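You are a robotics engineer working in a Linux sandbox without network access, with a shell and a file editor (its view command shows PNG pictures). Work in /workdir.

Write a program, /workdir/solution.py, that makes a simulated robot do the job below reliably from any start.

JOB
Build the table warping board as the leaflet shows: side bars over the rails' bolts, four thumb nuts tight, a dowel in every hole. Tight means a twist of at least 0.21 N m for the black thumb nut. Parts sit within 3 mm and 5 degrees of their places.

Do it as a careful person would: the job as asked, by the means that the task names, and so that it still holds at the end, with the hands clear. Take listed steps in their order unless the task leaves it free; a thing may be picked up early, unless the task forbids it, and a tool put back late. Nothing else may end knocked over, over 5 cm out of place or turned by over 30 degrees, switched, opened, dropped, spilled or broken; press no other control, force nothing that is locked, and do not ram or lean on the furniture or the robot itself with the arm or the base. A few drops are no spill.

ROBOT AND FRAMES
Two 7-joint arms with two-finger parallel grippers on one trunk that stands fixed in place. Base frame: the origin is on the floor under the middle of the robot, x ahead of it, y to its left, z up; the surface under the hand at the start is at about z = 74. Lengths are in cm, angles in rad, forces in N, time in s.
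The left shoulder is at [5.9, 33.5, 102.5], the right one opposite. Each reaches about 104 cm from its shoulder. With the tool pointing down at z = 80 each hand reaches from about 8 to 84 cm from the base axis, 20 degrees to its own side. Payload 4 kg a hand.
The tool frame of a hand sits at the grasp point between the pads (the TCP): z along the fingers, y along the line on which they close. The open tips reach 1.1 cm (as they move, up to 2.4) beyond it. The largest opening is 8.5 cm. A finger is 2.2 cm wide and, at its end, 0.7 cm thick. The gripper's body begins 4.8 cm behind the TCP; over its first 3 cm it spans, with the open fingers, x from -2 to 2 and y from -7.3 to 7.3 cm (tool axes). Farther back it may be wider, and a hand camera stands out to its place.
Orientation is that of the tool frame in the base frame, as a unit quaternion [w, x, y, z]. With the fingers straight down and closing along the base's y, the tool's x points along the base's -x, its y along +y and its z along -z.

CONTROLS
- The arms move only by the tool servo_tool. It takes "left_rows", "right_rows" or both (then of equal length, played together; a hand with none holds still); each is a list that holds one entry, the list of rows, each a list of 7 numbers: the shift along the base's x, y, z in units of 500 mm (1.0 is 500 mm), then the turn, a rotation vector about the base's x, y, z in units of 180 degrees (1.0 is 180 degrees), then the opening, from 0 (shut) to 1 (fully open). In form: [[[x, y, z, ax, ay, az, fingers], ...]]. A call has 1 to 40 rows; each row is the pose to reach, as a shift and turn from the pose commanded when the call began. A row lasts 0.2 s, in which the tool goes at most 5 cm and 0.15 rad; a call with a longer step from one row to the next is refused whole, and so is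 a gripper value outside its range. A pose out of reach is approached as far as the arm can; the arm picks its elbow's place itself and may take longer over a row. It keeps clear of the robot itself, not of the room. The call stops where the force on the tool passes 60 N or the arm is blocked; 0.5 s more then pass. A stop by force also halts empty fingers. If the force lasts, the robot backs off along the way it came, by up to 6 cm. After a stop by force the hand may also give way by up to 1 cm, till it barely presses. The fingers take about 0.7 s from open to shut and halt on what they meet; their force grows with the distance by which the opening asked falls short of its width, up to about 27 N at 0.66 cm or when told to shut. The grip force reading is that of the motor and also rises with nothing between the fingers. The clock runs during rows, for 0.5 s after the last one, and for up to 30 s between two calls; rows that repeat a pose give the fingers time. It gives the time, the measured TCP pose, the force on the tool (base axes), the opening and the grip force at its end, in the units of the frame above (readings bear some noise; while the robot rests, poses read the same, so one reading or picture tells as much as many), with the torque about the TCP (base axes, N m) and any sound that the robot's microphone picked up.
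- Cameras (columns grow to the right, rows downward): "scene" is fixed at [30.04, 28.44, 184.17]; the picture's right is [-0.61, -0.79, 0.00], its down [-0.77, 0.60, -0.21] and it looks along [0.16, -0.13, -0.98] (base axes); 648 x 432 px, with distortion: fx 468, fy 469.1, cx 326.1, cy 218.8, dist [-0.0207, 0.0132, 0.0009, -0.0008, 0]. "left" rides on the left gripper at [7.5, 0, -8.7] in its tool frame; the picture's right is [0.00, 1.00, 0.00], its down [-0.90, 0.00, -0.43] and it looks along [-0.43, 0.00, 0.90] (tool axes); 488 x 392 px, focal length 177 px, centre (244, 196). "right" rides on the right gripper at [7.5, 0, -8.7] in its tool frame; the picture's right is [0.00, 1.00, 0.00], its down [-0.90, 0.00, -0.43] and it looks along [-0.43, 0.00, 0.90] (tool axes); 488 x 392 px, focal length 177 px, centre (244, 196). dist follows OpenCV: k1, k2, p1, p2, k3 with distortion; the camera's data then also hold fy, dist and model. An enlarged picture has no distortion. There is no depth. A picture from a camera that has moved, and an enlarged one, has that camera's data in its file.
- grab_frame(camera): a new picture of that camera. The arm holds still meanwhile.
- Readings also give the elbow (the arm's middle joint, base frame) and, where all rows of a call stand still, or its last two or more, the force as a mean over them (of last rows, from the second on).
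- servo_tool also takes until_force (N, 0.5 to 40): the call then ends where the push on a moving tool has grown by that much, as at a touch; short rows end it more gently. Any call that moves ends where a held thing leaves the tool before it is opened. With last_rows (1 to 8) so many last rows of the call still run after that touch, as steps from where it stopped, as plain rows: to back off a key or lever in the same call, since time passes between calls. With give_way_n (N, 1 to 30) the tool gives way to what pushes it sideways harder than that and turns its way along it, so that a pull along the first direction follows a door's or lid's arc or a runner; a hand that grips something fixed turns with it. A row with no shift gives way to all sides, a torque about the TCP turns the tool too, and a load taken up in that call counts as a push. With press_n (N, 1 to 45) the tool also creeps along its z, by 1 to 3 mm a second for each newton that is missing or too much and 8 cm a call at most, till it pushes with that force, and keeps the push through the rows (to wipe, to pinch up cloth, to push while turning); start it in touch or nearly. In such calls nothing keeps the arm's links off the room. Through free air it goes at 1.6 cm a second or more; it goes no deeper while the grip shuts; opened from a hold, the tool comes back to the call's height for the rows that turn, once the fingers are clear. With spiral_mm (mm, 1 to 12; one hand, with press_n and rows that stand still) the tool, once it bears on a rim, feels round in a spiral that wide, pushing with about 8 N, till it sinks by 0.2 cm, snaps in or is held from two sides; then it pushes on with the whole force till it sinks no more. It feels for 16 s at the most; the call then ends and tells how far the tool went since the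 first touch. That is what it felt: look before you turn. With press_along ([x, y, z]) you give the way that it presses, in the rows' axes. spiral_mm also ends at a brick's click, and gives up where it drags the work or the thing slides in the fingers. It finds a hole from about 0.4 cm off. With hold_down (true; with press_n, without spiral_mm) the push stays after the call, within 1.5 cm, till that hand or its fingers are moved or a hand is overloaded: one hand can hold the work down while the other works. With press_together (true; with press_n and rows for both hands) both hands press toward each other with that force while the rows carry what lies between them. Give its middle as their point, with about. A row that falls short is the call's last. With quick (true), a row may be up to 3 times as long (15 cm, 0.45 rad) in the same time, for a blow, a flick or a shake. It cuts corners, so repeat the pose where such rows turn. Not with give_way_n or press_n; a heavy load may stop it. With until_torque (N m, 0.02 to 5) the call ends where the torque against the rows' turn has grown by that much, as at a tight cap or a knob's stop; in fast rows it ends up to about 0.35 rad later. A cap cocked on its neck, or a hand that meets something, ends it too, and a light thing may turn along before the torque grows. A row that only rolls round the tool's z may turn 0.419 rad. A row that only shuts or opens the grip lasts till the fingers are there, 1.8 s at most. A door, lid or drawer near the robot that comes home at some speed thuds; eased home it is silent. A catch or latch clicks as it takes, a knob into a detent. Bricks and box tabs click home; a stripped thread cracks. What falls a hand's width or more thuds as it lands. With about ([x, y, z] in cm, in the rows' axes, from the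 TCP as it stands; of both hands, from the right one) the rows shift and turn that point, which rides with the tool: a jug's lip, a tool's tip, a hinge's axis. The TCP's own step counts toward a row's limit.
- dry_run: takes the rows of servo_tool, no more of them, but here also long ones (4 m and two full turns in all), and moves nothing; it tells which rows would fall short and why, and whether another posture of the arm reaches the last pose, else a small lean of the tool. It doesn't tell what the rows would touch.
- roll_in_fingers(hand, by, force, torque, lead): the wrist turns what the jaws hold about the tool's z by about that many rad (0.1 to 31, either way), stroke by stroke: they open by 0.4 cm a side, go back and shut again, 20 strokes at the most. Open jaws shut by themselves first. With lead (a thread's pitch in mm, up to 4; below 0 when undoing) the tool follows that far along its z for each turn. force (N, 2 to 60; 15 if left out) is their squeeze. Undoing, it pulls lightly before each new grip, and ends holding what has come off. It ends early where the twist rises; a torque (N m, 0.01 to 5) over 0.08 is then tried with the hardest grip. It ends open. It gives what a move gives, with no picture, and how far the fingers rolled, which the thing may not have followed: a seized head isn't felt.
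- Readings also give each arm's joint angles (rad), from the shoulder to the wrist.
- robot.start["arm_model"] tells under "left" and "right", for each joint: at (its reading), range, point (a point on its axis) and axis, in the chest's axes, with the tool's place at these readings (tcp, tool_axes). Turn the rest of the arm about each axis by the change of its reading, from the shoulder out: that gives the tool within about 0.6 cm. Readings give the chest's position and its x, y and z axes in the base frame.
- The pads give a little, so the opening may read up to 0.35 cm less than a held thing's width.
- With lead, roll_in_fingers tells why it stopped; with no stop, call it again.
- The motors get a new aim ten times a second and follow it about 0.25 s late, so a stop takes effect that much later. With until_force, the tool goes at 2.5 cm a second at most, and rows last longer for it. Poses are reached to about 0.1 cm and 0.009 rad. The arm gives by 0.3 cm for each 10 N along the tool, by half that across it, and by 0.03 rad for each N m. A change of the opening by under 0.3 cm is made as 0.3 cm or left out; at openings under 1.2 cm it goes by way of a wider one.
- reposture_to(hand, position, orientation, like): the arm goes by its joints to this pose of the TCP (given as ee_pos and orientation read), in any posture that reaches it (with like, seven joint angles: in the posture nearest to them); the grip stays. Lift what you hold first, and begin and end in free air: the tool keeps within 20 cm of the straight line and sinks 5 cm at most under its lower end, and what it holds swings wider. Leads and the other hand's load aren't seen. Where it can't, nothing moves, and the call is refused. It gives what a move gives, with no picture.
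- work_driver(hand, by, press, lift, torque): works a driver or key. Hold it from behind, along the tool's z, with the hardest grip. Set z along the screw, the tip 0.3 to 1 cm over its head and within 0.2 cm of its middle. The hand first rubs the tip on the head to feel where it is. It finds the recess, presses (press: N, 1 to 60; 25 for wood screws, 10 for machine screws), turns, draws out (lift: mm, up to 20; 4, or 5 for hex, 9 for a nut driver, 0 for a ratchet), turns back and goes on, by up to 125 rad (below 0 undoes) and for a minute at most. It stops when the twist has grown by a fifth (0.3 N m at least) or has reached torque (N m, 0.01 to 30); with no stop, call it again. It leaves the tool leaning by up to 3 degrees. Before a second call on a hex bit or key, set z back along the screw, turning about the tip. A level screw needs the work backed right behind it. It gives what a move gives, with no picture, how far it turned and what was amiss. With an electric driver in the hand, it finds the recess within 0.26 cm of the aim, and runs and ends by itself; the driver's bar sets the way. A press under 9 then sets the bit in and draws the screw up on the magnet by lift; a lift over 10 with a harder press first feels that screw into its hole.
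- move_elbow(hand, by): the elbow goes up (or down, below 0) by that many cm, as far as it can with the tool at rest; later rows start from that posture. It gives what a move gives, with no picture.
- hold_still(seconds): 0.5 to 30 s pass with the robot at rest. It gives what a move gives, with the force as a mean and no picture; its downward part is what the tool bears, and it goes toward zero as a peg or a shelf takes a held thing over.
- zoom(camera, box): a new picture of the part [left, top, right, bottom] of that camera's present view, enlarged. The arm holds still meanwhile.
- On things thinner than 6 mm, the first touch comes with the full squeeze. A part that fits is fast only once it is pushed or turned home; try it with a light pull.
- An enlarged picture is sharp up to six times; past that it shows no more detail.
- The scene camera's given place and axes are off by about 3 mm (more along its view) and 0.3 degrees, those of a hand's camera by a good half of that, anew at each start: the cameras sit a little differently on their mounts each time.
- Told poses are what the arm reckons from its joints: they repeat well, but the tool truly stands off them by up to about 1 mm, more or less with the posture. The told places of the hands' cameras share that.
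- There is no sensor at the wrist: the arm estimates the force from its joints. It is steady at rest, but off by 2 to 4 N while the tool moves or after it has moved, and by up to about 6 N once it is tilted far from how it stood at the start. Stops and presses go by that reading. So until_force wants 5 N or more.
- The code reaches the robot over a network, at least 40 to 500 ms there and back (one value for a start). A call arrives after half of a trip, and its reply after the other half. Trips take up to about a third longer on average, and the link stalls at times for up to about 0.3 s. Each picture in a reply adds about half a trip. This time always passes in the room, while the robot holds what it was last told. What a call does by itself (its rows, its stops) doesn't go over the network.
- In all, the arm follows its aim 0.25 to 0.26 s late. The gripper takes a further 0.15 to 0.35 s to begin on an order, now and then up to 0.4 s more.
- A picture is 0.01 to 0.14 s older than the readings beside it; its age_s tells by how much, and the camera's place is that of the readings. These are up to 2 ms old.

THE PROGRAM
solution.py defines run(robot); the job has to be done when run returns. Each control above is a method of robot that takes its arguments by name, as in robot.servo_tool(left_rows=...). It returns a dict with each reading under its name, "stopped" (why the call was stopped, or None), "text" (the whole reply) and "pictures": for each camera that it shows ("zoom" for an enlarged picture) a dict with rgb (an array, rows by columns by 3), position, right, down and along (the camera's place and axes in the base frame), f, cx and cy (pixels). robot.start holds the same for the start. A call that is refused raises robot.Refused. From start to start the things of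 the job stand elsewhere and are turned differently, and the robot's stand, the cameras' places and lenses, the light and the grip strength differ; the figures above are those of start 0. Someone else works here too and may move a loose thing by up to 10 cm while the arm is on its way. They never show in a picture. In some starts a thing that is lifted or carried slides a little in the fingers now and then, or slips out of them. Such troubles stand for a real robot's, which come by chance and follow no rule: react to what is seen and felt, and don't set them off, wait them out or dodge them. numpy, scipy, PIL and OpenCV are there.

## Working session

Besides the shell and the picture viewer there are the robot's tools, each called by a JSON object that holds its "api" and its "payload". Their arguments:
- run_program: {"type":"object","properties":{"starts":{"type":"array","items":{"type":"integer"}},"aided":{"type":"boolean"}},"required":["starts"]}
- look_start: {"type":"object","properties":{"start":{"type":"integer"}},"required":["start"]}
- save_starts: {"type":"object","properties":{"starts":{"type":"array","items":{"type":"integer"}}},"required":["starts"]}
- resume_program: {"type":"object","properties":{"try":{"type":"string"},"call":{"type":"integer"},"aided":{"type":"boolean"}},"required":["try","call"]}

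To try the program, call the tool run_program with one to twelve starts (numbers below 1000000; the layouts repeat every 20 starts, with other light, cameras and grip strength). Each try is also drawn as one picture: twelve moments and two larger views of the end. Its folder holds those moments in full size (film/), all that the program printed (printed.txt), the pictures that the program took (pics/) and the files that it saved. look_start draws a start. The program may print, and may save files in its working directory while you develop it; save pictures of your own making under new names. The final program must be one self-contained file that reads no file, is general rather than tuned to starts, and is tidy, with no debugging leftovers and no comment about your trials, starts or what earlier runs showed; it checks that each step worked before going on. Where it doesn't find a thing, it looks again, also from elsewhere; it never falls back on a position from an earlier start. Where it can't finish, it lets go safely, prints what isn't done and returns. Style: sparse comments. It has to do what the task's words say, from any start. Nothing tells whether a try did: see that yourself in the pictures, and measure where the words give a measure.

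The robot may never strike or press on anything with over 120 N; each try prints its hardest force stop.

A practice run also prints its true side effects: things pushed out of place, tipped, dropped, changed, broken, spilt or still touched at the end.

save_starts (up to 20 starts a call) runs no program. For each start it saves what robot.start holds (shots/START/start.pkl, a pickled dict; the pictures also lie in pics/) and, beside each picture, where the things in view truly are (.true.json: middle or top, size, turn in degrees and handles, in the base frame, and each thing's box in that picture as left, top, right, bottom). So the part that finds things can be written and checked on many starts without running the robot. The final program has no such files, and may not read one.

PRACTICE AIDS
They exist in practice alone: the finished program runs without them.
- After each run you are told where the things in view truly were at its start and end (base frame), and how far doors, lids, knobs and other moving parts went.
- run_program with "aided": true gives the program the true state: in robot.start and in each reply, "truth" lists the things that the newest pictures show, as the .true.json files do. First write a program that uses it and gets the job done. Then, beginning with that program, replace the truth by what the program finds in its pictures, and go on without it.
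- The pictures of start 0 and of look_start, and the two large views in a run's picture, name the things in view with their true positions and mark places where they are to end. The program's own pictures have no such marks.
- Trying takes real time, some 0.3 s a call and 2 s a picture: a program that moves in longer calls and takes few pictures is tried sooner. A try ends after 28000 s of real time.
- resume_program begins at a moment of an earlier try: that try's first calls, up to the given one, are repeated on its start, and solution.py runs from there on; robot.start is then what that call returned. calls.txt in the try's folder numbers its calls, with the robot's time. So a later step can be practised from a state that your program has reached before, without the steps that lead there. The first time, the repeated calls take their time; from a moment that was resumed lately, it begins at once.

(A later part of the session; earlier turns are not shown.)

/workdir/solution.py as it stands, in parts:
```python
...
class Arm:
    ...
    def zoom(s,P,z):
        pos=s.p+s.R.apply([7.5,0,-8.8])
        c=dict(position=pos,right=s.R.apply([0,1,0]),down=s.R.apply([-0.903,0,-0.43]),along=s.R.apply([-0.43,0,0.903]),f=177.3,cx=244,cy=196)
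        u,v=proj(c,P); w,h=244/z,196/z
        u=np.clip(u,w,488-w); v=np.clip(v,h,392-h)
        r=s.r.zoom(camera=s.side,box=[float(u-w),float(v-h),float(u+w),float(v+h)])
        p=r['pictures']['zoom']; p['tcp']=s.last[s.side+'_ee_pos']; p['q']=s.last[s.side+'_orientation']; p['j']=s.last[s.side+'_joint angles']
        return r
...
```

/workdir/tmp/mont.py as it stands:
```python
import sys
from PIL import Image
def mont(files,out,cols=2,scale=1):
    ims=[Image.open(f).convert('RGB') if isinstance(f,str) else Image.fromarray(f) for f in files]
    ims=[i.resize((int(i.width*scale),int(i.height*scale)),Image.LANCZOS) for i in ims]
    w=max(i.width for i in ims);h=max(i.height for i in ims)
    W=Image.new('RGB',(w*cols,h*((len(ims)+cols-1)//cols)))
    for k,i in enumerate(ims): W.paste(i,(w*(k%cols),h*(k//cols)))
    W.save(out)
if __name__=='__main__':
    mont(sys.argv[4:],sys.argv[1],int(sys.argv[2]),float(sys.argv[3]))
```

View /workdir/tmp/m.png

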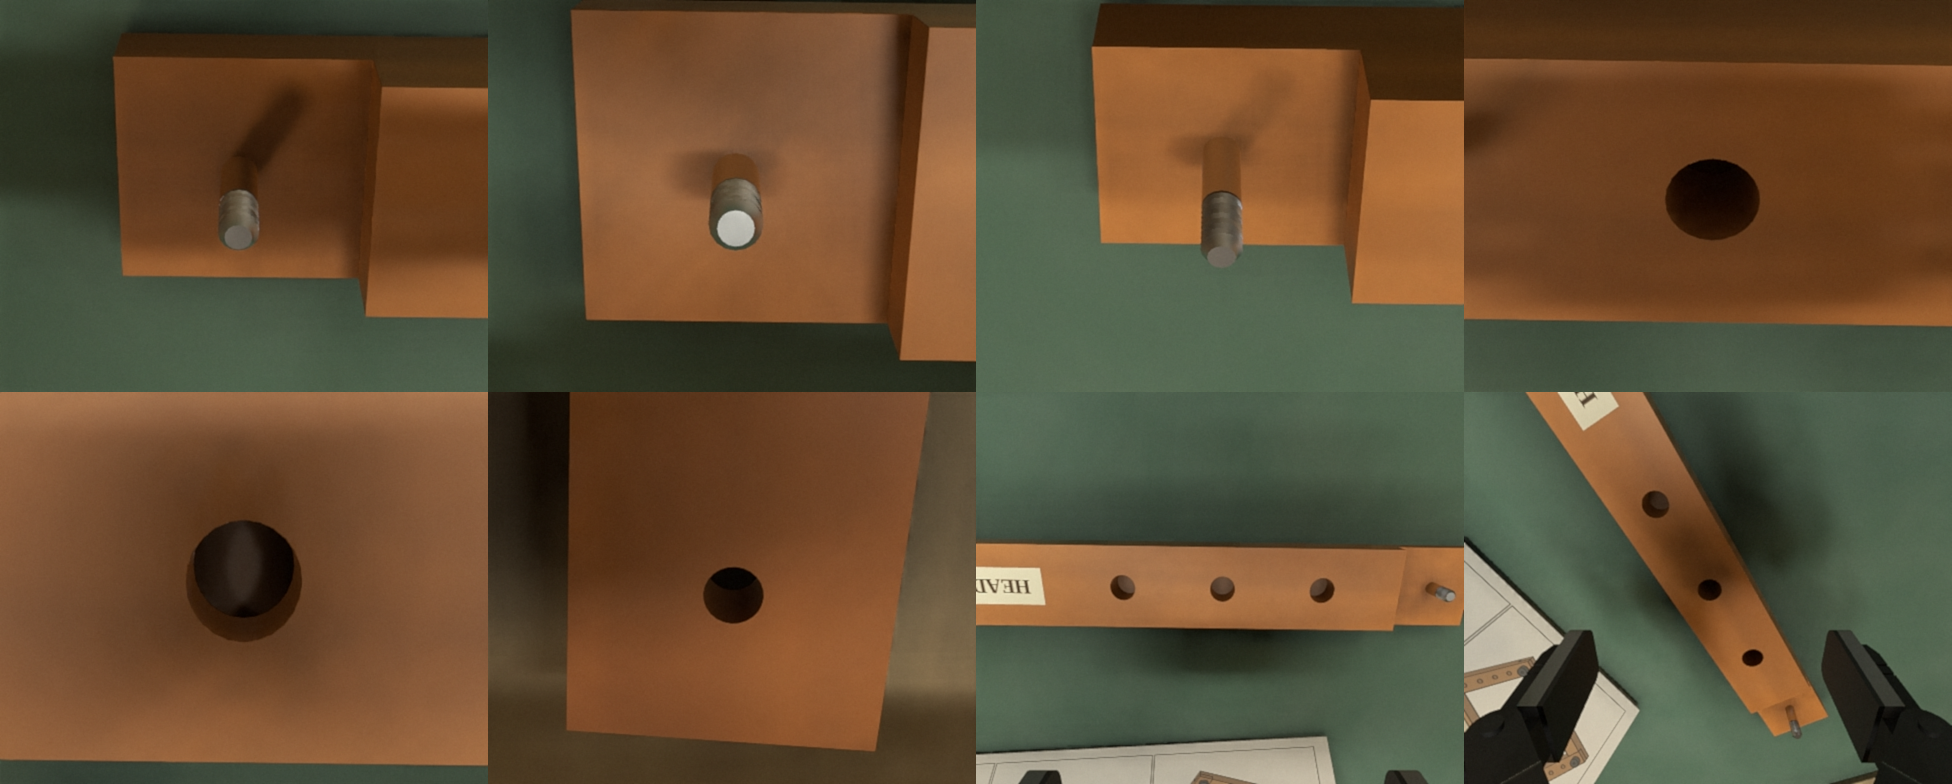

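```bash
cd /workdir; cat > tmp/ba.py <<'E'
import pickle,numpy as np,cv2,glob
from scipy.spatial.transform import Rotation as R
from scipy.optimize import least_squares
from scipy.ndimage import gaussian_filter1d
np.set_printoptions(suppress=True,precision=3,linewidth=160)
def cam(p,c=np.zeros(6)):
    A=np.stack([p['right'],p['down'],p['along']],1); u,_,v=np.linalg.svd(A); A=u@v
    return p['position']+A@c[:3], A@R.from_rotvec(c[3:]).as_matrix()
def proj(p,P,c=np.zeros(6)):
    o,A=cam(p,c); d=(P-o)@A
    return np.stack([p['cx']+p['f']*d[...,0]/d[...,2],p['cy']+p['f']*d[...,1]/d[...,2]],-1)
def back(p,uv,z,c=np.zeros(6)):
    o,A=cam(p,c); d=np.stack([(uv[...,0]-p['cx'])/p['f'],(uv[...,1]-p['cy'])/p['f'],np.ones(uv.shape[:-1])],-1)@A.T
    return o+d*((z-o[2])/d[...,2])[...,None]
def samp(p,uv):
    uv=(uv-0.5).astype(np.float32)
    return cv2.remap(p['rgb'].astype(np.float32),uv[...,0],uv[...,1],cv2.INTER_LINEAR,borderValue=(np.nan,)*3)
def circle(p,C,r,c,reach=0.3):
    a=np.linspace(0,2*np.pi,60,endpoint=False); n=np.stack([np.cos(a),np.sin(a),0*a],1)
    for re in (reach,0.12,0.06):
        t=np.linspace(-re,re,61)
        uv=proj(p,C+n[:,None]*(r+t)[None,:,None],c); s=samp(p,uv)
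        if np.isnan(s).any(): return None
        g=np.gradient(gaussian_filter1d(s[...,0],1.5,axis=1),axis=1)
        k=np.clip(g.argmax(1),1,59); i=np.arange(60)
        tt=t[k]+(t[1]-t[0])*np.clip(0.5*(g[i,k-1]-g[i,k+1])/(g[i,k-1]-2*g[i,k]+g[i,k+1]-1e-9),-.5,.5)
        f=least_squares(lambda x:np.linalg.norm(n[:,:2]*(r+tt)[:,None]-x[:2],axis=1)-x[2],[0,0,r],loss='cauchy',f_scale=0.01)
        C=C+[*f.x[:2],0]
    return C,f.x[2],np.median(abs(f.fun))
if __name__=='__main__':
    d=glob.glob('runs/005*')[0]
    ps=[pickle.load(open(f,'rb')) for f in sorted(glob.glob(d+'/c*.pkl'))]
    obs=[]
    for i,p in enumerate(ps):
        Rt=R.from_quat([*p['q'][1:],p['q'][0]]).as_matrix()
        o=[]
        for j,u in enumerate([0,5,10]):
            r=circle(p,np.array([50.5+u*0.017,11.8+u,76.4]),0.64,np.zeros(6),0.4)
            if r and r[2]<0.02: obs.append((i,j,proj(p,r[0]))); o.append(np.r_[r[0][:2],r[1]])
        print(i,(p['position']-p['tcp'])@Rt,p['along']@Rt,*o)
    def res(x):
        return np.concatenate([(back(ps[i],uv,x[9],x[:6])[:2]-x[6:8]-5*j*x[10]*np.array([np.sin(x[8]),np.cos(x[8])])) for i,j,uv in obs])
    f=least_squares(res,np.r_[np.zeros(6),50.5,11.8,0,76.4,1])
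    print(f.x, f.fun.std())
    for (i,j,uv),e in zip(obs,f.fun.reshape(-1,2)):
        if j==1: print(i,j,e)
E
python3 tmp/ba.py
```

```text
0 [ 7.558  0.013 -8.845] [-0.431 -0.002  0.902] [50.486 11.867  0.621] [50.563 16.925  0.625] [50.633 21.992  0.622]
1 [ 7.54   0.045 -8.85 ] [-0.431 -0.001  0.902] [50.594 11.813  0.614] [50.682 16.919  0.617] [50.743 22.034  0.618]
2 [ 7.479  0.084 -8.912] [-0.431 -0.005  0.902] [50.446 11.921  0.629] [50.516 16.987  0.622] [50.586 22.062  0.617]
3 [ 7.529  0.018 -8.847] [-0.43  -0.     0.903] [50.426 11.894  0.627] [50.5   16.995  0.616] [50.578 22.098  0.604]
4 [ 7.507  0.048 -8.822] [-0.43  -0.001  0.903] [50.355 11.771  0.627] [50.427 16.828  0.619] [50.505 21.88   0.613]
5 [ 7.454  0.032 -8.868] [-0.43  -0.002  0.903] [50.324 11.846  0.628] [50.391 16.953  0.614] [50.458 22.07   0.6  ]
6 [ 7.483 -0.002 -8.845] [-0.431 -0.003  0.902] [50.408 11.679  0.622] [50.487 16.735  0.621] [50.555 21.783  0.62 ]
7 [ 7.488 -0.05  -8.795] [-0.429 -0.001  0.903] [50.386 11.705  0.611] [50.462 16.789  0.613] [50.536 21.873  0.613]
8 [ 7.518  0.002 -8.83 ] [-0.43  -0.001  0.903] [50.537 11.75   0.611] [50.613 16.798  0.621] [50.688 21.84   0.625]
9 [ 7.53  -0.017 -8.865] [-0.429 -0.     0.903] [50.494 11.633  0.611] [50.55  16.737  0.615] [50.632 21.839  0.626]
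10 [ 7.577  0.026 -8.853] [-0.429  0.     0.903] [50.539 11.883  0.614] [50.609 16.924  0.618] [50.689 21.983  0.626]
11 [ 7.54  -0.03  -8.873] [-0.43   0.001  0.903] [50.589 11.695  0.607] [50.664 16.786  0.616] [50.727 21.895  0.629]
12 [ 7.511 -0.008 -8.808] [-0.43  -0.003  0.903] [50.436 11.708  0.621] [50.509 16.761  0.628] [50.585 21.801  0.621]
13 [ 7.571 -0.124 -8.764] [-0.431 -0.001  0.903] [50.53  11.81   0.615] [50.594 16.857  0.615] [50.658 21.896  0.613]
14 [ 7.454 -0.071 -8.878] [-0.429 -0.001  0.903] [50.417 11.761  0.615] [50.484 16.844  0.62 ] [50.546 21.92   0.626]
15 [ 7.467 -0.054 -8.84 ] [-0.43  -0.002  0.903] [50.408 11.764  0.624] [50.482 16.822  0.617] [50.544 21.89   0.608]
[ 0.215 -0.043  0.404  0.004 -0.017  0.016 50.372 11.899  0.034 76.349  0.995] 0.032613783659525566
0 1 [-0.004 -0.027]
1 1 [ 0.029 -0.027]
2 1 [0.032 0.05 ]
3 1 [-0.033 -0.01 ]
4 1 [-0.03  -0.029]
5 1 [-0.03   0.019]
6 1 [-0.024 -0.054]
7 1 [ 0.032 -0.01 ]
8 1 [ 0.019 -0.012]
9 1 [ 0.001 -0.003]
10 1 [-0.012  0.036]
11 1 [ 0.005 -0.026]
12 1 [ 0.013 -0.049]
13 1 [0.071 0.043]
14 1 [-0.024  0.019]
15 1 [-0.038  0.035]
```

```bash
cd /workdir; cat > tmp/ba2.py <<'E'
import sys; sys.path.insert(0,'tmp')
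from ba import *
d=glob.glob('runs/005*')[0]
ps=[pickle.load(open(f,'rb')) for f in sorted(glob.glob(d+'/c*.pkl'))]
obs=[]
for i,p in enumerate(ps):
    for j,u in enumerate([0,5,10]):
        r=circle(p,np.array([50.5+u*0.017,11.8+u,76.4]),0.64,np.zeros(6),0.4)
        if r and r[2]<0.02: obs.append((i,j,proj(p,r[0])))
M=np.stack([[0,1,0],[-0.9028,0,-0.43],[-0.43,0,0.9028]],1)
import copy
for mode in ['cam','tcp','hyb']:
    qs=copy.deepcopy(ps)
    for p in qs:
        Rt=R.from_quat([*p['q'][1:],p['q'][0]]).as_matrix()
        A=cam(p)[1]
        if mode=='cam': print((p['position']-p['tcp'])@(A@M.T), (p['position']-p['tcp'])-(A@M.T)@[7.51,0,-8.85], R.from_matrix(A@M.T@Rt.T).as_rotvec()*1000)
        if mode=='tcp':
            p['position']=p['tcp']+Rt@[7.51,0,-8.85]; p['right'],p['down'],p['along']=(Rt@M).T
        if mode=='hyb':
            p['position']=p['tcp']+A@M.T@[7.51,0,-8.85]
    def res(x):
        return np.concatenate([(back(qs[i],uv,x[9],x[:6])[:2]-x[6:8]-5*j*np.array([np.sin(x[8]),np.cos(x[8])]))/0.03 for i,j,uv in obs]+[x[:3]/0.15,x[3:6]/0.003])
    f=least_squares(res,np.r_[np.zeros(6),50.5,11.8,0,76.4])
    print(mode,f.x, f.fun[:-6].std()*0.03)
    print(np.array([e*0.03 for (i,j,uv),e in zip(obs,f.fun.reshape(-1,2)) if j==1]).T)
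E
python3 tmp/ba2.py
```

```text
[ 7.549 -0.013 -8.852] [-0.039 -0.013  0.003] [-1.292 -0.972 -1.889]
[ 7.531  0.027 -8.857] [-0.021  0.027  0.008] [ 0.113 -0.984 -2.547]
[ 7.47   0.034 -8.918] [-0.009  0.051  0.069] [-1.457 -4.306 -1.456]
[ 7.528  0.011 -8.848] [-0.018 -0.011 -0.002] [-0.008 -0.214 -0.742]
[ 7.502  0.027 -8.826] [-0.027 -0.007 -0.023] [ 0.564  0.073 -2.61 ]
[ 7.453  0.009 -8.869] [-0.036  0.045  0.019] [ 0.678 -1.016 -1.533]
[ 7.473 -0.04  -8.853] [-0.037  0.04   0.004] [ 1.62   1.125 -3.175]
[ 7.497 -0.071 -8.787] [-0.012  0.071 -0.063] [ 0.426 -1.087 -2.308]
[ 7.519 -0.014 -8.828] [-0.007  0.015 -0.022] [ 0.245 -0.039 -2.07 ]
[ 7.535 -0.028 -8.86 ] [-0.011  0.036  0.011] [-0.021 -1.282 -2.721]
[ 7.582  0.019 -8.848] [-0.02   0.073 -0.002] [ 1.092 -0.581 -2.07 ]
[ 7.539 -0.027 -8.873] [-0.038  0.012  0.024] [ 0.355 -0.698 -0.418]
[ 7.512 -0.046 -8.807] [ 0.017  0.046 -0.04 ] [ 2.457 -0.14  -2.83 ]
[ 7.565 -0.136 -8.768] [ 0.039  0.136 -0.091] [ 1.069  0.651 -0.509]
[ 7.46  -0.084 -8.873] [-0.049  0.087 -0.007] [ 0.534 -1.018 -0.846]
[ 7.465 -0.084 -8.841] [-0.045  0.082  0.021] [ 0.771  1.238 -2.913]
cam [-0.035 -0.091  0.302  0.001 -0.002  0.001 50.462 11.875  0.016 76.359] 0.033787279944555555
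[[-0.008  0.03   0.03  -0.032 -0.03  -0.032 -0.024  0.03   0.017 -0.001 -0.016  0.003  0.014  0.078 -0.019 -0.034]
 [-0.031 -0.03   0.046 -0.012 -0.032  0.019 -0.058 -0.011 -0.012 -0.005  0.034 -0.03  -0.036  0.059  0.036  0.045]]
tcp [-0.062 -0.095  0.284  0.001 -0.002 -0.001 50.492 11.834  0.012 76.379] 0.021394900770510095
[[ 0.006  0.026 -0.013 -0.014  0.016  0.011  0.021  0.001 -0.014 -0.015 -0.043  0.004 -0.012  0.006  0.017  0.01 ]
 [ 0.01  -0.033  0.027  0.026  0.026  0.004 -0.046 -0.028  0.024  0.018 -0.027  0.004 -0.024 -0.025  0.017  0.015]]
hyb [-0.07  -0.09   0.278  0.001 -0.001 -0.    50.487 11.835  0.014 76.38 ] 0.018575801014991126
[[ 0.006  0.023  0.027 -0.02  -0.003  0.01   0.004  0.001 -0.006 -0.014 -0.032  0.001 -0.013 -0.004  0.022  0.006]
 [ 0.004 -0.033  0.007  0.025  0.02   0.006 -0.041 -0.027  0.024  0.018 -0.001  0.006 -0.025 -0.019  0.013  0.008]]
```

```bash
cd /workdir; mkdir -p src
cat > src/a_core.py <<'E'
"""Builds the table warping board: rails, side bars, thumb nuts, dowels. Lengths in cm, angles in rad."""
import itertools

import cv2
import numpy as np
from scipy import ndimage
from scipy.optimize import least_squares
from scipy.spatial.transform import Rotation

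PI = np.pi
UP = np.array([0.0, 0.0, 1.0])
FULL_OPENING = 8.5
WRIST_LENGTH = 31.0
CAMERA_PLACE = np.array([7.5, 0.0, -8.8])
CAMERA_AXES = Rotation.from_euler("y", -0.4445).as_matrix() @ np.array([[0, -1, 0], [1, 0, 0], [0, 0, 1.0]])


class Trouble(Exception):
    """A step did not work out as it should."""


def wrap(angle, period=2 * PI):
    return (angle + period / 2) % period - period / 2


def unit(angle):
    return np.array([np.cos(angle), np.sin(angle), 0.0])


def about_z(angle):
    return Rotation.from_euler("z", angle).as_matrix()


def at_height(point, z):
    return np.array([point[0], point[1], z], float)


def tool_axes(angles):
    """Axes of a tool that points down at angles (yaw, pitch, roll) = 0."""
    return Rotation.from_euler("ZYX", angles).as_matrix() @ np.diag([-1.0, 1.0, -1.0])


def tool_angles(axes, near_yaw):
    yaw, pitch, roll = Rotation.from_matrix(axes @ np.diag([-1.0, 1.0, -1.0])).as_euler("ZYX")
    return np.array([near_yaw + wrap(yaw - near_yaw), pitch, roll])


class View:
    """A picture of a hand camera with the tool pose that it was taken from."""

    def __init__(self, picture, tcp, mount):
        self.rgb = np.asarray(picture["rgb"], np.float32)
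        self.f = picture["f"]
        self.centre = np.array([picture["cx"], picture["cy"]])
        left, _, right = np.linalg.svd(np.stack([picture[k] for k in ("right", "down", "along")], 1))
        self.tool = left @ right @ CAMERA_AXES.T
        self.tcp = np.array(tcp, float)
        self.set_mount(mount)

    def set_mount(self, mount):
        self.origin = self.tcp + self.tool @ (CAMERA_PLACE + mount[:3])
        self.axes = self.tool @ Rotation.from_rotvec(mount[3:]).as_matrix() @ CAMERA_AXES

    def project(self, points):
        local = (np.asarray(points, float) - self.origin) @ self.axes
        return self.centre + self.f * local[..., :2] / np.maximum(local[..., 2:], 1e-3)

    def rays(self, pixels):
        flat = (np.asarray(pixels, float) - self.centre) / self.f
        return np.concatenate([flat, np.ones_like(flat[..., :1])], -1) @ self.axes.T

    def on_plane(self, pixels, z):
        rays = self.rays(pixels)
        return self.origin + rays * ((z - self.origin[2]) / rays[..., 2])[..., None]

    def sample(self, points, image=None):
        """Colours where the points fall in the picture; NaN outside it."""
        pixels = (self.project(points) - 0.5).astype(np.float32)
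        image = self.rgb if image is None else image
        return cv2.remap(image, pixels[..., 0], pixels[..., 1], cv2.INTER_LINEAR, borderValue=(np.nan,) * 4)


class Arm:
    def __init__(self, robot, side):
        self.robot, self.side = robot, side
        model = robot.start["arm_model"][side]
        self.shoulder = np.array(robot.start["chest position"]) + np.array(model["point"][1])
        self.roll_sign = -np.sign(np.dot(model["axis"][6], model["tool_axes"][2]))
        self.mount = np.zeros(6)
        self.read(robot.start)
        self.opening = min(self.width, FULL_OPENING)
        self.adopt()

    def read(self, reply):
        self.pos = np.array(reply[self.side + "_ee_pos"], float)
        w, x, y, z = reply[self.side + "_orientation"]
        self.axes = Rotation.from_quat([x, y, z, w]).as_matrix()
        self.force = np.array(reply[self.side + "_ft_force"], float)
        self.width = reply[self.side + "_gripper_width"]
        self.joints = np.array(reply[self.side + "_joint angles"], float)
        self.angles = tool_angles(self.axes, self.easy_yaw(self.pos) + self.roll_sign * self.joints[6])
        self.reply = reply

    def adopt(self, share=1.0):
        """Draws the reckoned command toward the measured pose."""
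        if share == 1.0:
            self.aim = np.r_[self.pos, self.angles]
        else:
            self.aim = self.aim + share * (np.r_[self.pos, self.angles] - self.aim)

    def easy_yaw(self, point):
        """The yaw at which the last joint is in the middle of its range."""
        return PI + np.arctan2(point[1] - self.shoulder[1], point[0] - self.shoulder[0])

    def yaw_near(self, point, yaw, period=2 * PI):
        easy = self.easy_yaw(point)
        return easy + wrap(yaw - easy, period)

    def reach_margin(self, point, angles=(0, 0, 0)):
        wrist = np.asarray(point, float) - WRIST_LENGTH * tool_axes(angles)[:, 2]
        span = np.linalg.norm(wrist - self.shoulder, axis=-1)
        return np.minimum(span - 24.5, 72.0 - span)

    def pose(self, pos=None, yaw=None, pitch=None, roll=None):
        pose = self.aim.copy()
        if pos is not None:
            pose[:3] = pos
        if yaw is not None:
            pose[3:] = yaw, 0.0, 0.0
        if pitch is not None:
            pose[4] = pitch
        if roll is not None:
            pose[5] = roll
        return pose

    def play(self, poses, **options):
        """One servo call through the poses, one a row."""
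        start = tool_axes(self.aim[3:])
        rows = [[*((pose[:3] - self.aim[:3]) / 50),
                 *(Rotation.from_matrix(tool_axes(pose[3:]) @ start.T).as_rotvec() / PI),
                 self.opening / FULL_OPENING] for pose in poses]
        reply = self.robot.servo_tool(**{self.side + "_rows": [np.array(rows).tolist()]}, **options)
        self.read(reply)
        self.aim = np.array(poses[-1], float)
        miss = np.r_[self.pos, self.angles] - self.aim
        arrived = not reply["stopped"] and np.linalg.norm(miss[:3]) < 0.6 and np.abs(miss[3:]).max() < 0.06
        self.adopt(0.15 if arrived and "press_n" not in options else 1.0)
        return arrived

    def follow(self, waypoints, speed=18.0, opening=None, rest=0, **options):
        """Straight legs through the waypoints; tells whether the last one was reached."""
        if opening is not None:
            self.opening = float(np.clip(opening, 0, FULL_OPENING))
        poses, last = [], self.aim
        for target in waypoints:
            step = target - last
            count = max(np.linalg.norm(step[:3]) / (0.2 * speed), np.abs(step[3:]).sum() / 0.14, 1)
            count = int(np.ceil(count - 1e-6))
            poses += [last + step * (k + 1) / count for k in range(count)]
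            last = target
        poses += [last] * rest
        while poses:
            count = 1
            while (count < min(40, len(poses)) and np.abs(poses[count][:3] - self.aim[:3]).max() < 48
                   and np.abs(poses[count][3:] - self.aim[3:]).sum() < 3.0):
                count += 1
            if not self.play(poses[:count], **options):
                return False
            poses = poses[count:]
        return True

    def move(self, pos=None, yaw=None, pitch=None, roll=None, **options):
        return self.follow([self.pose(pos, yaw, pitch, roll)], **options)

    def grip(self, opening):
        self.move(opening=opening)

    def look(self, point=None, zoom=1.0):
        """A picture, enlarged around the point where one is given."""
        if point is None:
            picture = self.robot.grab_frame(camera=self.side)["pictures"][self.side]
        else:
            lens = self.robot.start["pictures"][self.side]
            size = np.array(lens["rgb"].shape[1::-1], float)
            local = ((np.asarray(point) - self.pos) @ self.axes - CAMERA_PLACE) @ CAMERA_AXES
            middle = np.array([lens["cx"], lens["cy"]]) + lens["f"] * local[:2] / max(local[2], 1.0)
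            half = size / 2 / zoom
            middle = np.clip(middle, half, size - half)
            box = np.r_[middle - half, middle + half].tolist()
            picture = self.robot.zoom(camera=self.side, box=box)["pictures"]["zoom"]
        return View(picture, self.pos, self.mount)
E
cat > src/z_debug.py <<'E'


# ---- debug only
import pickle as _pk, time as _tm
np.set_printoptions(suppress=True, precision=2, linewidth=200)
_n = [0]
def dump(view, name=''):
    d = dict(view.__dict__); d['rgb'] = d['rgb'].astype(np.uint8)
    _pk.dump(d, open(f'v{_n[0]:03d}{name}.pkl', 'wb')); _n[0] += 1
_read = Arm.read
def _rd(self, reply):
    _read(self, reply)
    extra = [l for l in reply['text'].split('\n') if not l.startswith(('left_', 'right_', 'chest', 'clock', 'left joints', 'right joints'))]
    print(f"  [{reply['clock']:.0f}] {self.side[0]}", self.pos, np.degrees(self.angles).round(1), 'F', self.force, 'M', reply[self.side+'_moment'], 'w', self.width, 'j7', self.joints[6], reply['stopped'] or '', *extra)
Arm.read = _rd
_look = Arm.look
def _lk(self, *a, **k):
    v = _look(self, *a, **k); print('  view', _n[0]); dump(v); return v
Arm.look = _lk
E
cat > tmp/util.py <<'E'
import pickle,glob,sys,numpy as np,cv2
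sys.path.insert(0,'/workdir/tmp')
from mont import mont
import importlib.util,types
S=types.ModuleType('S')
exec(''.join(open(f).read() for f in sorted(glob.glob('/workdir/src/[a-y]_*.py'))),S.__dict__)
np.set_printoptions(suppress=True,precision=3,linewidth=180)
def rdir(n): return glob.glob(f'/workdir/runs/{n:03d}_*')[0]
def load(f):
    v=S.View.__new__(S.View); v.__dict__.update(pickle.load(open(f,'rb'))); v.rgb=v.rgb.astype(np.float32); return v
def views(n,ids=None):
    fs=sorted(glob.glob(rdir(n)+'/v[0-9]*.pkl'))
    return [load(f) for i,f in enumerate(fs) if ids is None or i in ids]
def u8(x): return np.clip(np.nan_to_num(x),0,255).astype(np.uint8)
if __name__=='__main__':
    n=int(sys.argv[1]); ids=[int(a) for a in sys.argv[3:]]
    ims=[]
    for i in ids:
        im=u8(load(glob.glob(rdir(n)+f'/v{i:03d}*.pkl')[0]).rgb); cv2.putText(im,str(i),(5,15),0,0.5,(255,255,0)); ims.append(im)
    mont(ims,'/workdir/tmp/m.png',int(sys.argv[2]))
E
cat > build.sh <<'E'
#!/bin/bash
# ./build.sh            final program;  ./build.sh debug [extra.py]
cd /workdir
cat src/[a-y]_*.py > solution.py
if [ -n "$1" ]; then cat src/z_debug.py >> solution.py; fi
if [ -n "$2" ]; then cat $2 >> solution.py; fi
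python3 -c "import ast;ast.parse(open('solution.py').read())"
E
chmod +x build.sh
cat > tmp/t1.py <<'E'
def run(robot):
    L=Arm(robot,'left'); R=Arm(robot,'right')
    R.move([46,-22,108],PI); L.move([46,42,108],PI)
    L.look(); R.look()
    R.look([40,-18,74],1.8); L.look([44,50,74],1.5)
    L.move([46,15,108],PI)
    L.look(); L.look([44,15,74],1.5)
    L.look([44,15,74],1.5)
    for k in range(3):
        r=robot.grab_frame(camera='left'); print(r['pictures']['left']['position'],r['pictures']['left']['along'], r.keys())
        L.move(L.aim[:3]+[0,0,0.0])
E
./build.sh d tmp/t1.py; python3 -c "
import sys; sys.path.insert(0,'tmp')
from util import *
print(S.CAMERA_AXES.T, S.tool_axes([0,0,0]))"
```

```text
[[ 0.     1.     0.   ]
 [-0.903  0.    -0.43 ]
 [-0.43   0.     0.903]] [[-1.  0.  0.]
 [ 0.  1.  0.]
 [ 0.  0. -1.]]
```

{"api": "run_program", "payload": {"starts": [0], "aided": true}}

```text
start 0: the program ran to its end; ended at 23 s after 18 calls; force stops 0; side effects: none; picture: runs/006_start0/film.png
truly, at the start (base frame, cm): head rail middle [59.4, 15.5, 75.7], turned -90.0 degrees; foot rail middle [48.0, 40.4, 76.3], turned -3.0 degrees; side bar middle [48.4, 47.4, 75.8], turned -93.0 degrees; side bar middle [48.7, 54.4, 75.8], turned -93.0 degrees; birch dowel middle [49.5, -10.8, 80.3], turned -90.0 degrees; birch dowel middle [49.5, -15.3, 80.3], turned -90.0 degrees; birch dowel middle [49.5, -19.8, 80.3], turned -90.0 degrees; birch dowel middle [49.5, -24.3, 80.3], turned -90.0 degrees; birch dowel middle [54.0, -10.8, 80.3], turned -90.0 degrees; birch dowel middle [54.0, -15.3, 80.3], turned -90.0 degrees; birch dowel middle [54.0, -19.8, 80.3], turned -90.0 degrees; birch dowel middle [54.0, -24.3, 80.3],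 turned -90.0 degrees; birch dowel middle [58.5, -10.8, 80.3], turned -90.0 degrees; birch dowel middle [58.5, -15.3, 80.3], turned -90.0 degrees; birch dowel middle [58.5, -19.8, 80.3], turned -90.0 degrees; birch dowel middle [58.5, -24.3, 80.3], turned -90.0 degrees
truly, at the end (base frame, cm): head rail middle [59.4, 15.5, 75.7], turned -90.0 degrees; foot rail middle [48.0, 40.4, 76.3], turned -3.0 degrees; side bar middle [48.4, 47.4, 75.8], turned -93.0 degrees; side bar middle [48.7, 54.4, 75.8], turned -93.0 degrees; birch dowel middle [49.5, -10.8, 80.3], turned -90.0 degrees; birch dowel middle [49.5, -15.3, 80.3], turned -90.0 degrees; birch dowel middle [49.5, -19.8, 80.3], turned -90.0 degrees; birch dowel middle [49.5, -24.3, 80.3], turned -90.0 degrees; birch dowel middle [54.0, -10.8, 80.3], turned -90.0 degrees; birch dowel middle [54.0, -15.3, 80.3], turned -90.0 degrees; birch dowel middle [54.0, -19.8, 80.3], turned -90.0 degrees; birch dowel middle [54.0, -24.3, 80.3], turned -90.0 degrees; birch dowel middle [58.5, -10.8, 80.3], turned -90.0 degrees; birch dowel middle [58.5, -15.3, 80.3], turned -90.0 degrees; birch dowel middle [58.5, -19.8, 80.3], turned -90.0 degrees; birch dowel middle [58.5, -24.3, 80.3], turned -90.0 degrees
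  [0] l [ 48.49  24.51 102.58] [0. 0. 0.] F [0. 0. 0.] M [0.0, 0.0, 0.0] w 8.52 j7 2.758 
  [0] r [ 50.5  -20.05 103.37] [360.   0.   0.] F [0. 0. 0.] M [0.0, 0.0, 0.0] w 8.52 j7 2.524 
  [5] r [ 46.37 -21.83 107.61] [195.4  -0.1  -0. ] F [ 0.1  0.2 -0.8] M [0.03, -0.02, -0.05] w 8.52 j7 -0.066 
  [6] r [ 45.99 -21.97 107.97] [179.7  -0.1  -0.1] F [ 2.1 -0.1 -1.8] M [0.06, 0.38, 0.03] w 8.52 j7 -0.323 
  [11] l [ 46.21  40.53 107.59] [164.4   0.3   0.2] F [ 0.2 -0.8 -1.4] M [0.02, -0.1, -0.31] w 8.52 j7 0.469 
  [12] l [ 46.04  42.   107.95] [179.9  -0.2   0.1] F [-1.1 -0.4  0.1] M [0.06, -0.3, -0.12] w 8.52 j7 0.243 
  view 0
  view 1
  view 2
  view 3
  [17] l [ 45.98  14.98 108.  ] [179.8  -0.2  -0.2] F [ 0.2  0.8 -0.2] M [-0.2, 0.15, -0.23] w 8.52 j7 -0.456 
  view 4
  view 5
  view 6
[ 53.47  15.   116.83] [-0.43  0.   -0.9 ] dict_keys(['stopped', 'text', 'taken', 'truth', 'pictures'])
  [20] l [ 45.96  14.99 108.01] [179.8  -0.2   0. ] F [ 0.1  0.7 -0.6] M [0.0, 0.04, -0.27] w 8.52 j7 -0.452 
[ 53.47  15.   116.83] [-0.43  0.   -0.9 ] dict_keys(['stopped', 'text', 'taken', 'truth', 'pictures'])
  [21] l [ 45.96  14.99 108.01] [179.8  -0.2   0. ] F [ 0.1  0.7 -0.5] M [-0.01, 0.04, -0.24] w 8.52 j7 -0.452 
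[ 53.47  15.   116.83] [-0.43  0.   -0.9 ] dict_keys(['stopped', 'text', 'taken', 'truth', 'pictures'])
  [23] l [ 45.96  14.99 108.01] [179.8  -0.2   0. ] F [ 0.2  0.7 -0.5] M [0.0, 0.07, -0.24] w 8.52 j7 -0.452
```

```bash
cd /workdir; cat > tmp/t1.py <<'E'
def run(robot):
    L=Arm(robot,'left'); R=Arm(robot,'right')
    R.move([46,-22,108],PI); L.move([46,42,108],PI)
    L.look(); R.look()
    R.look([40,-18,74],1.8); L.look([44,50,74],1.5)
    L.move([46,15,108],PI)
    L.look(); L.look([44,15,74],1.5)
    print('TRUTH',robot.start['truth'][:4])
E
./build.sh d tmp/t1.py; python3 tmp/util.py 6 3 0 1 2 3 4 5
```

```text
(no output)
```

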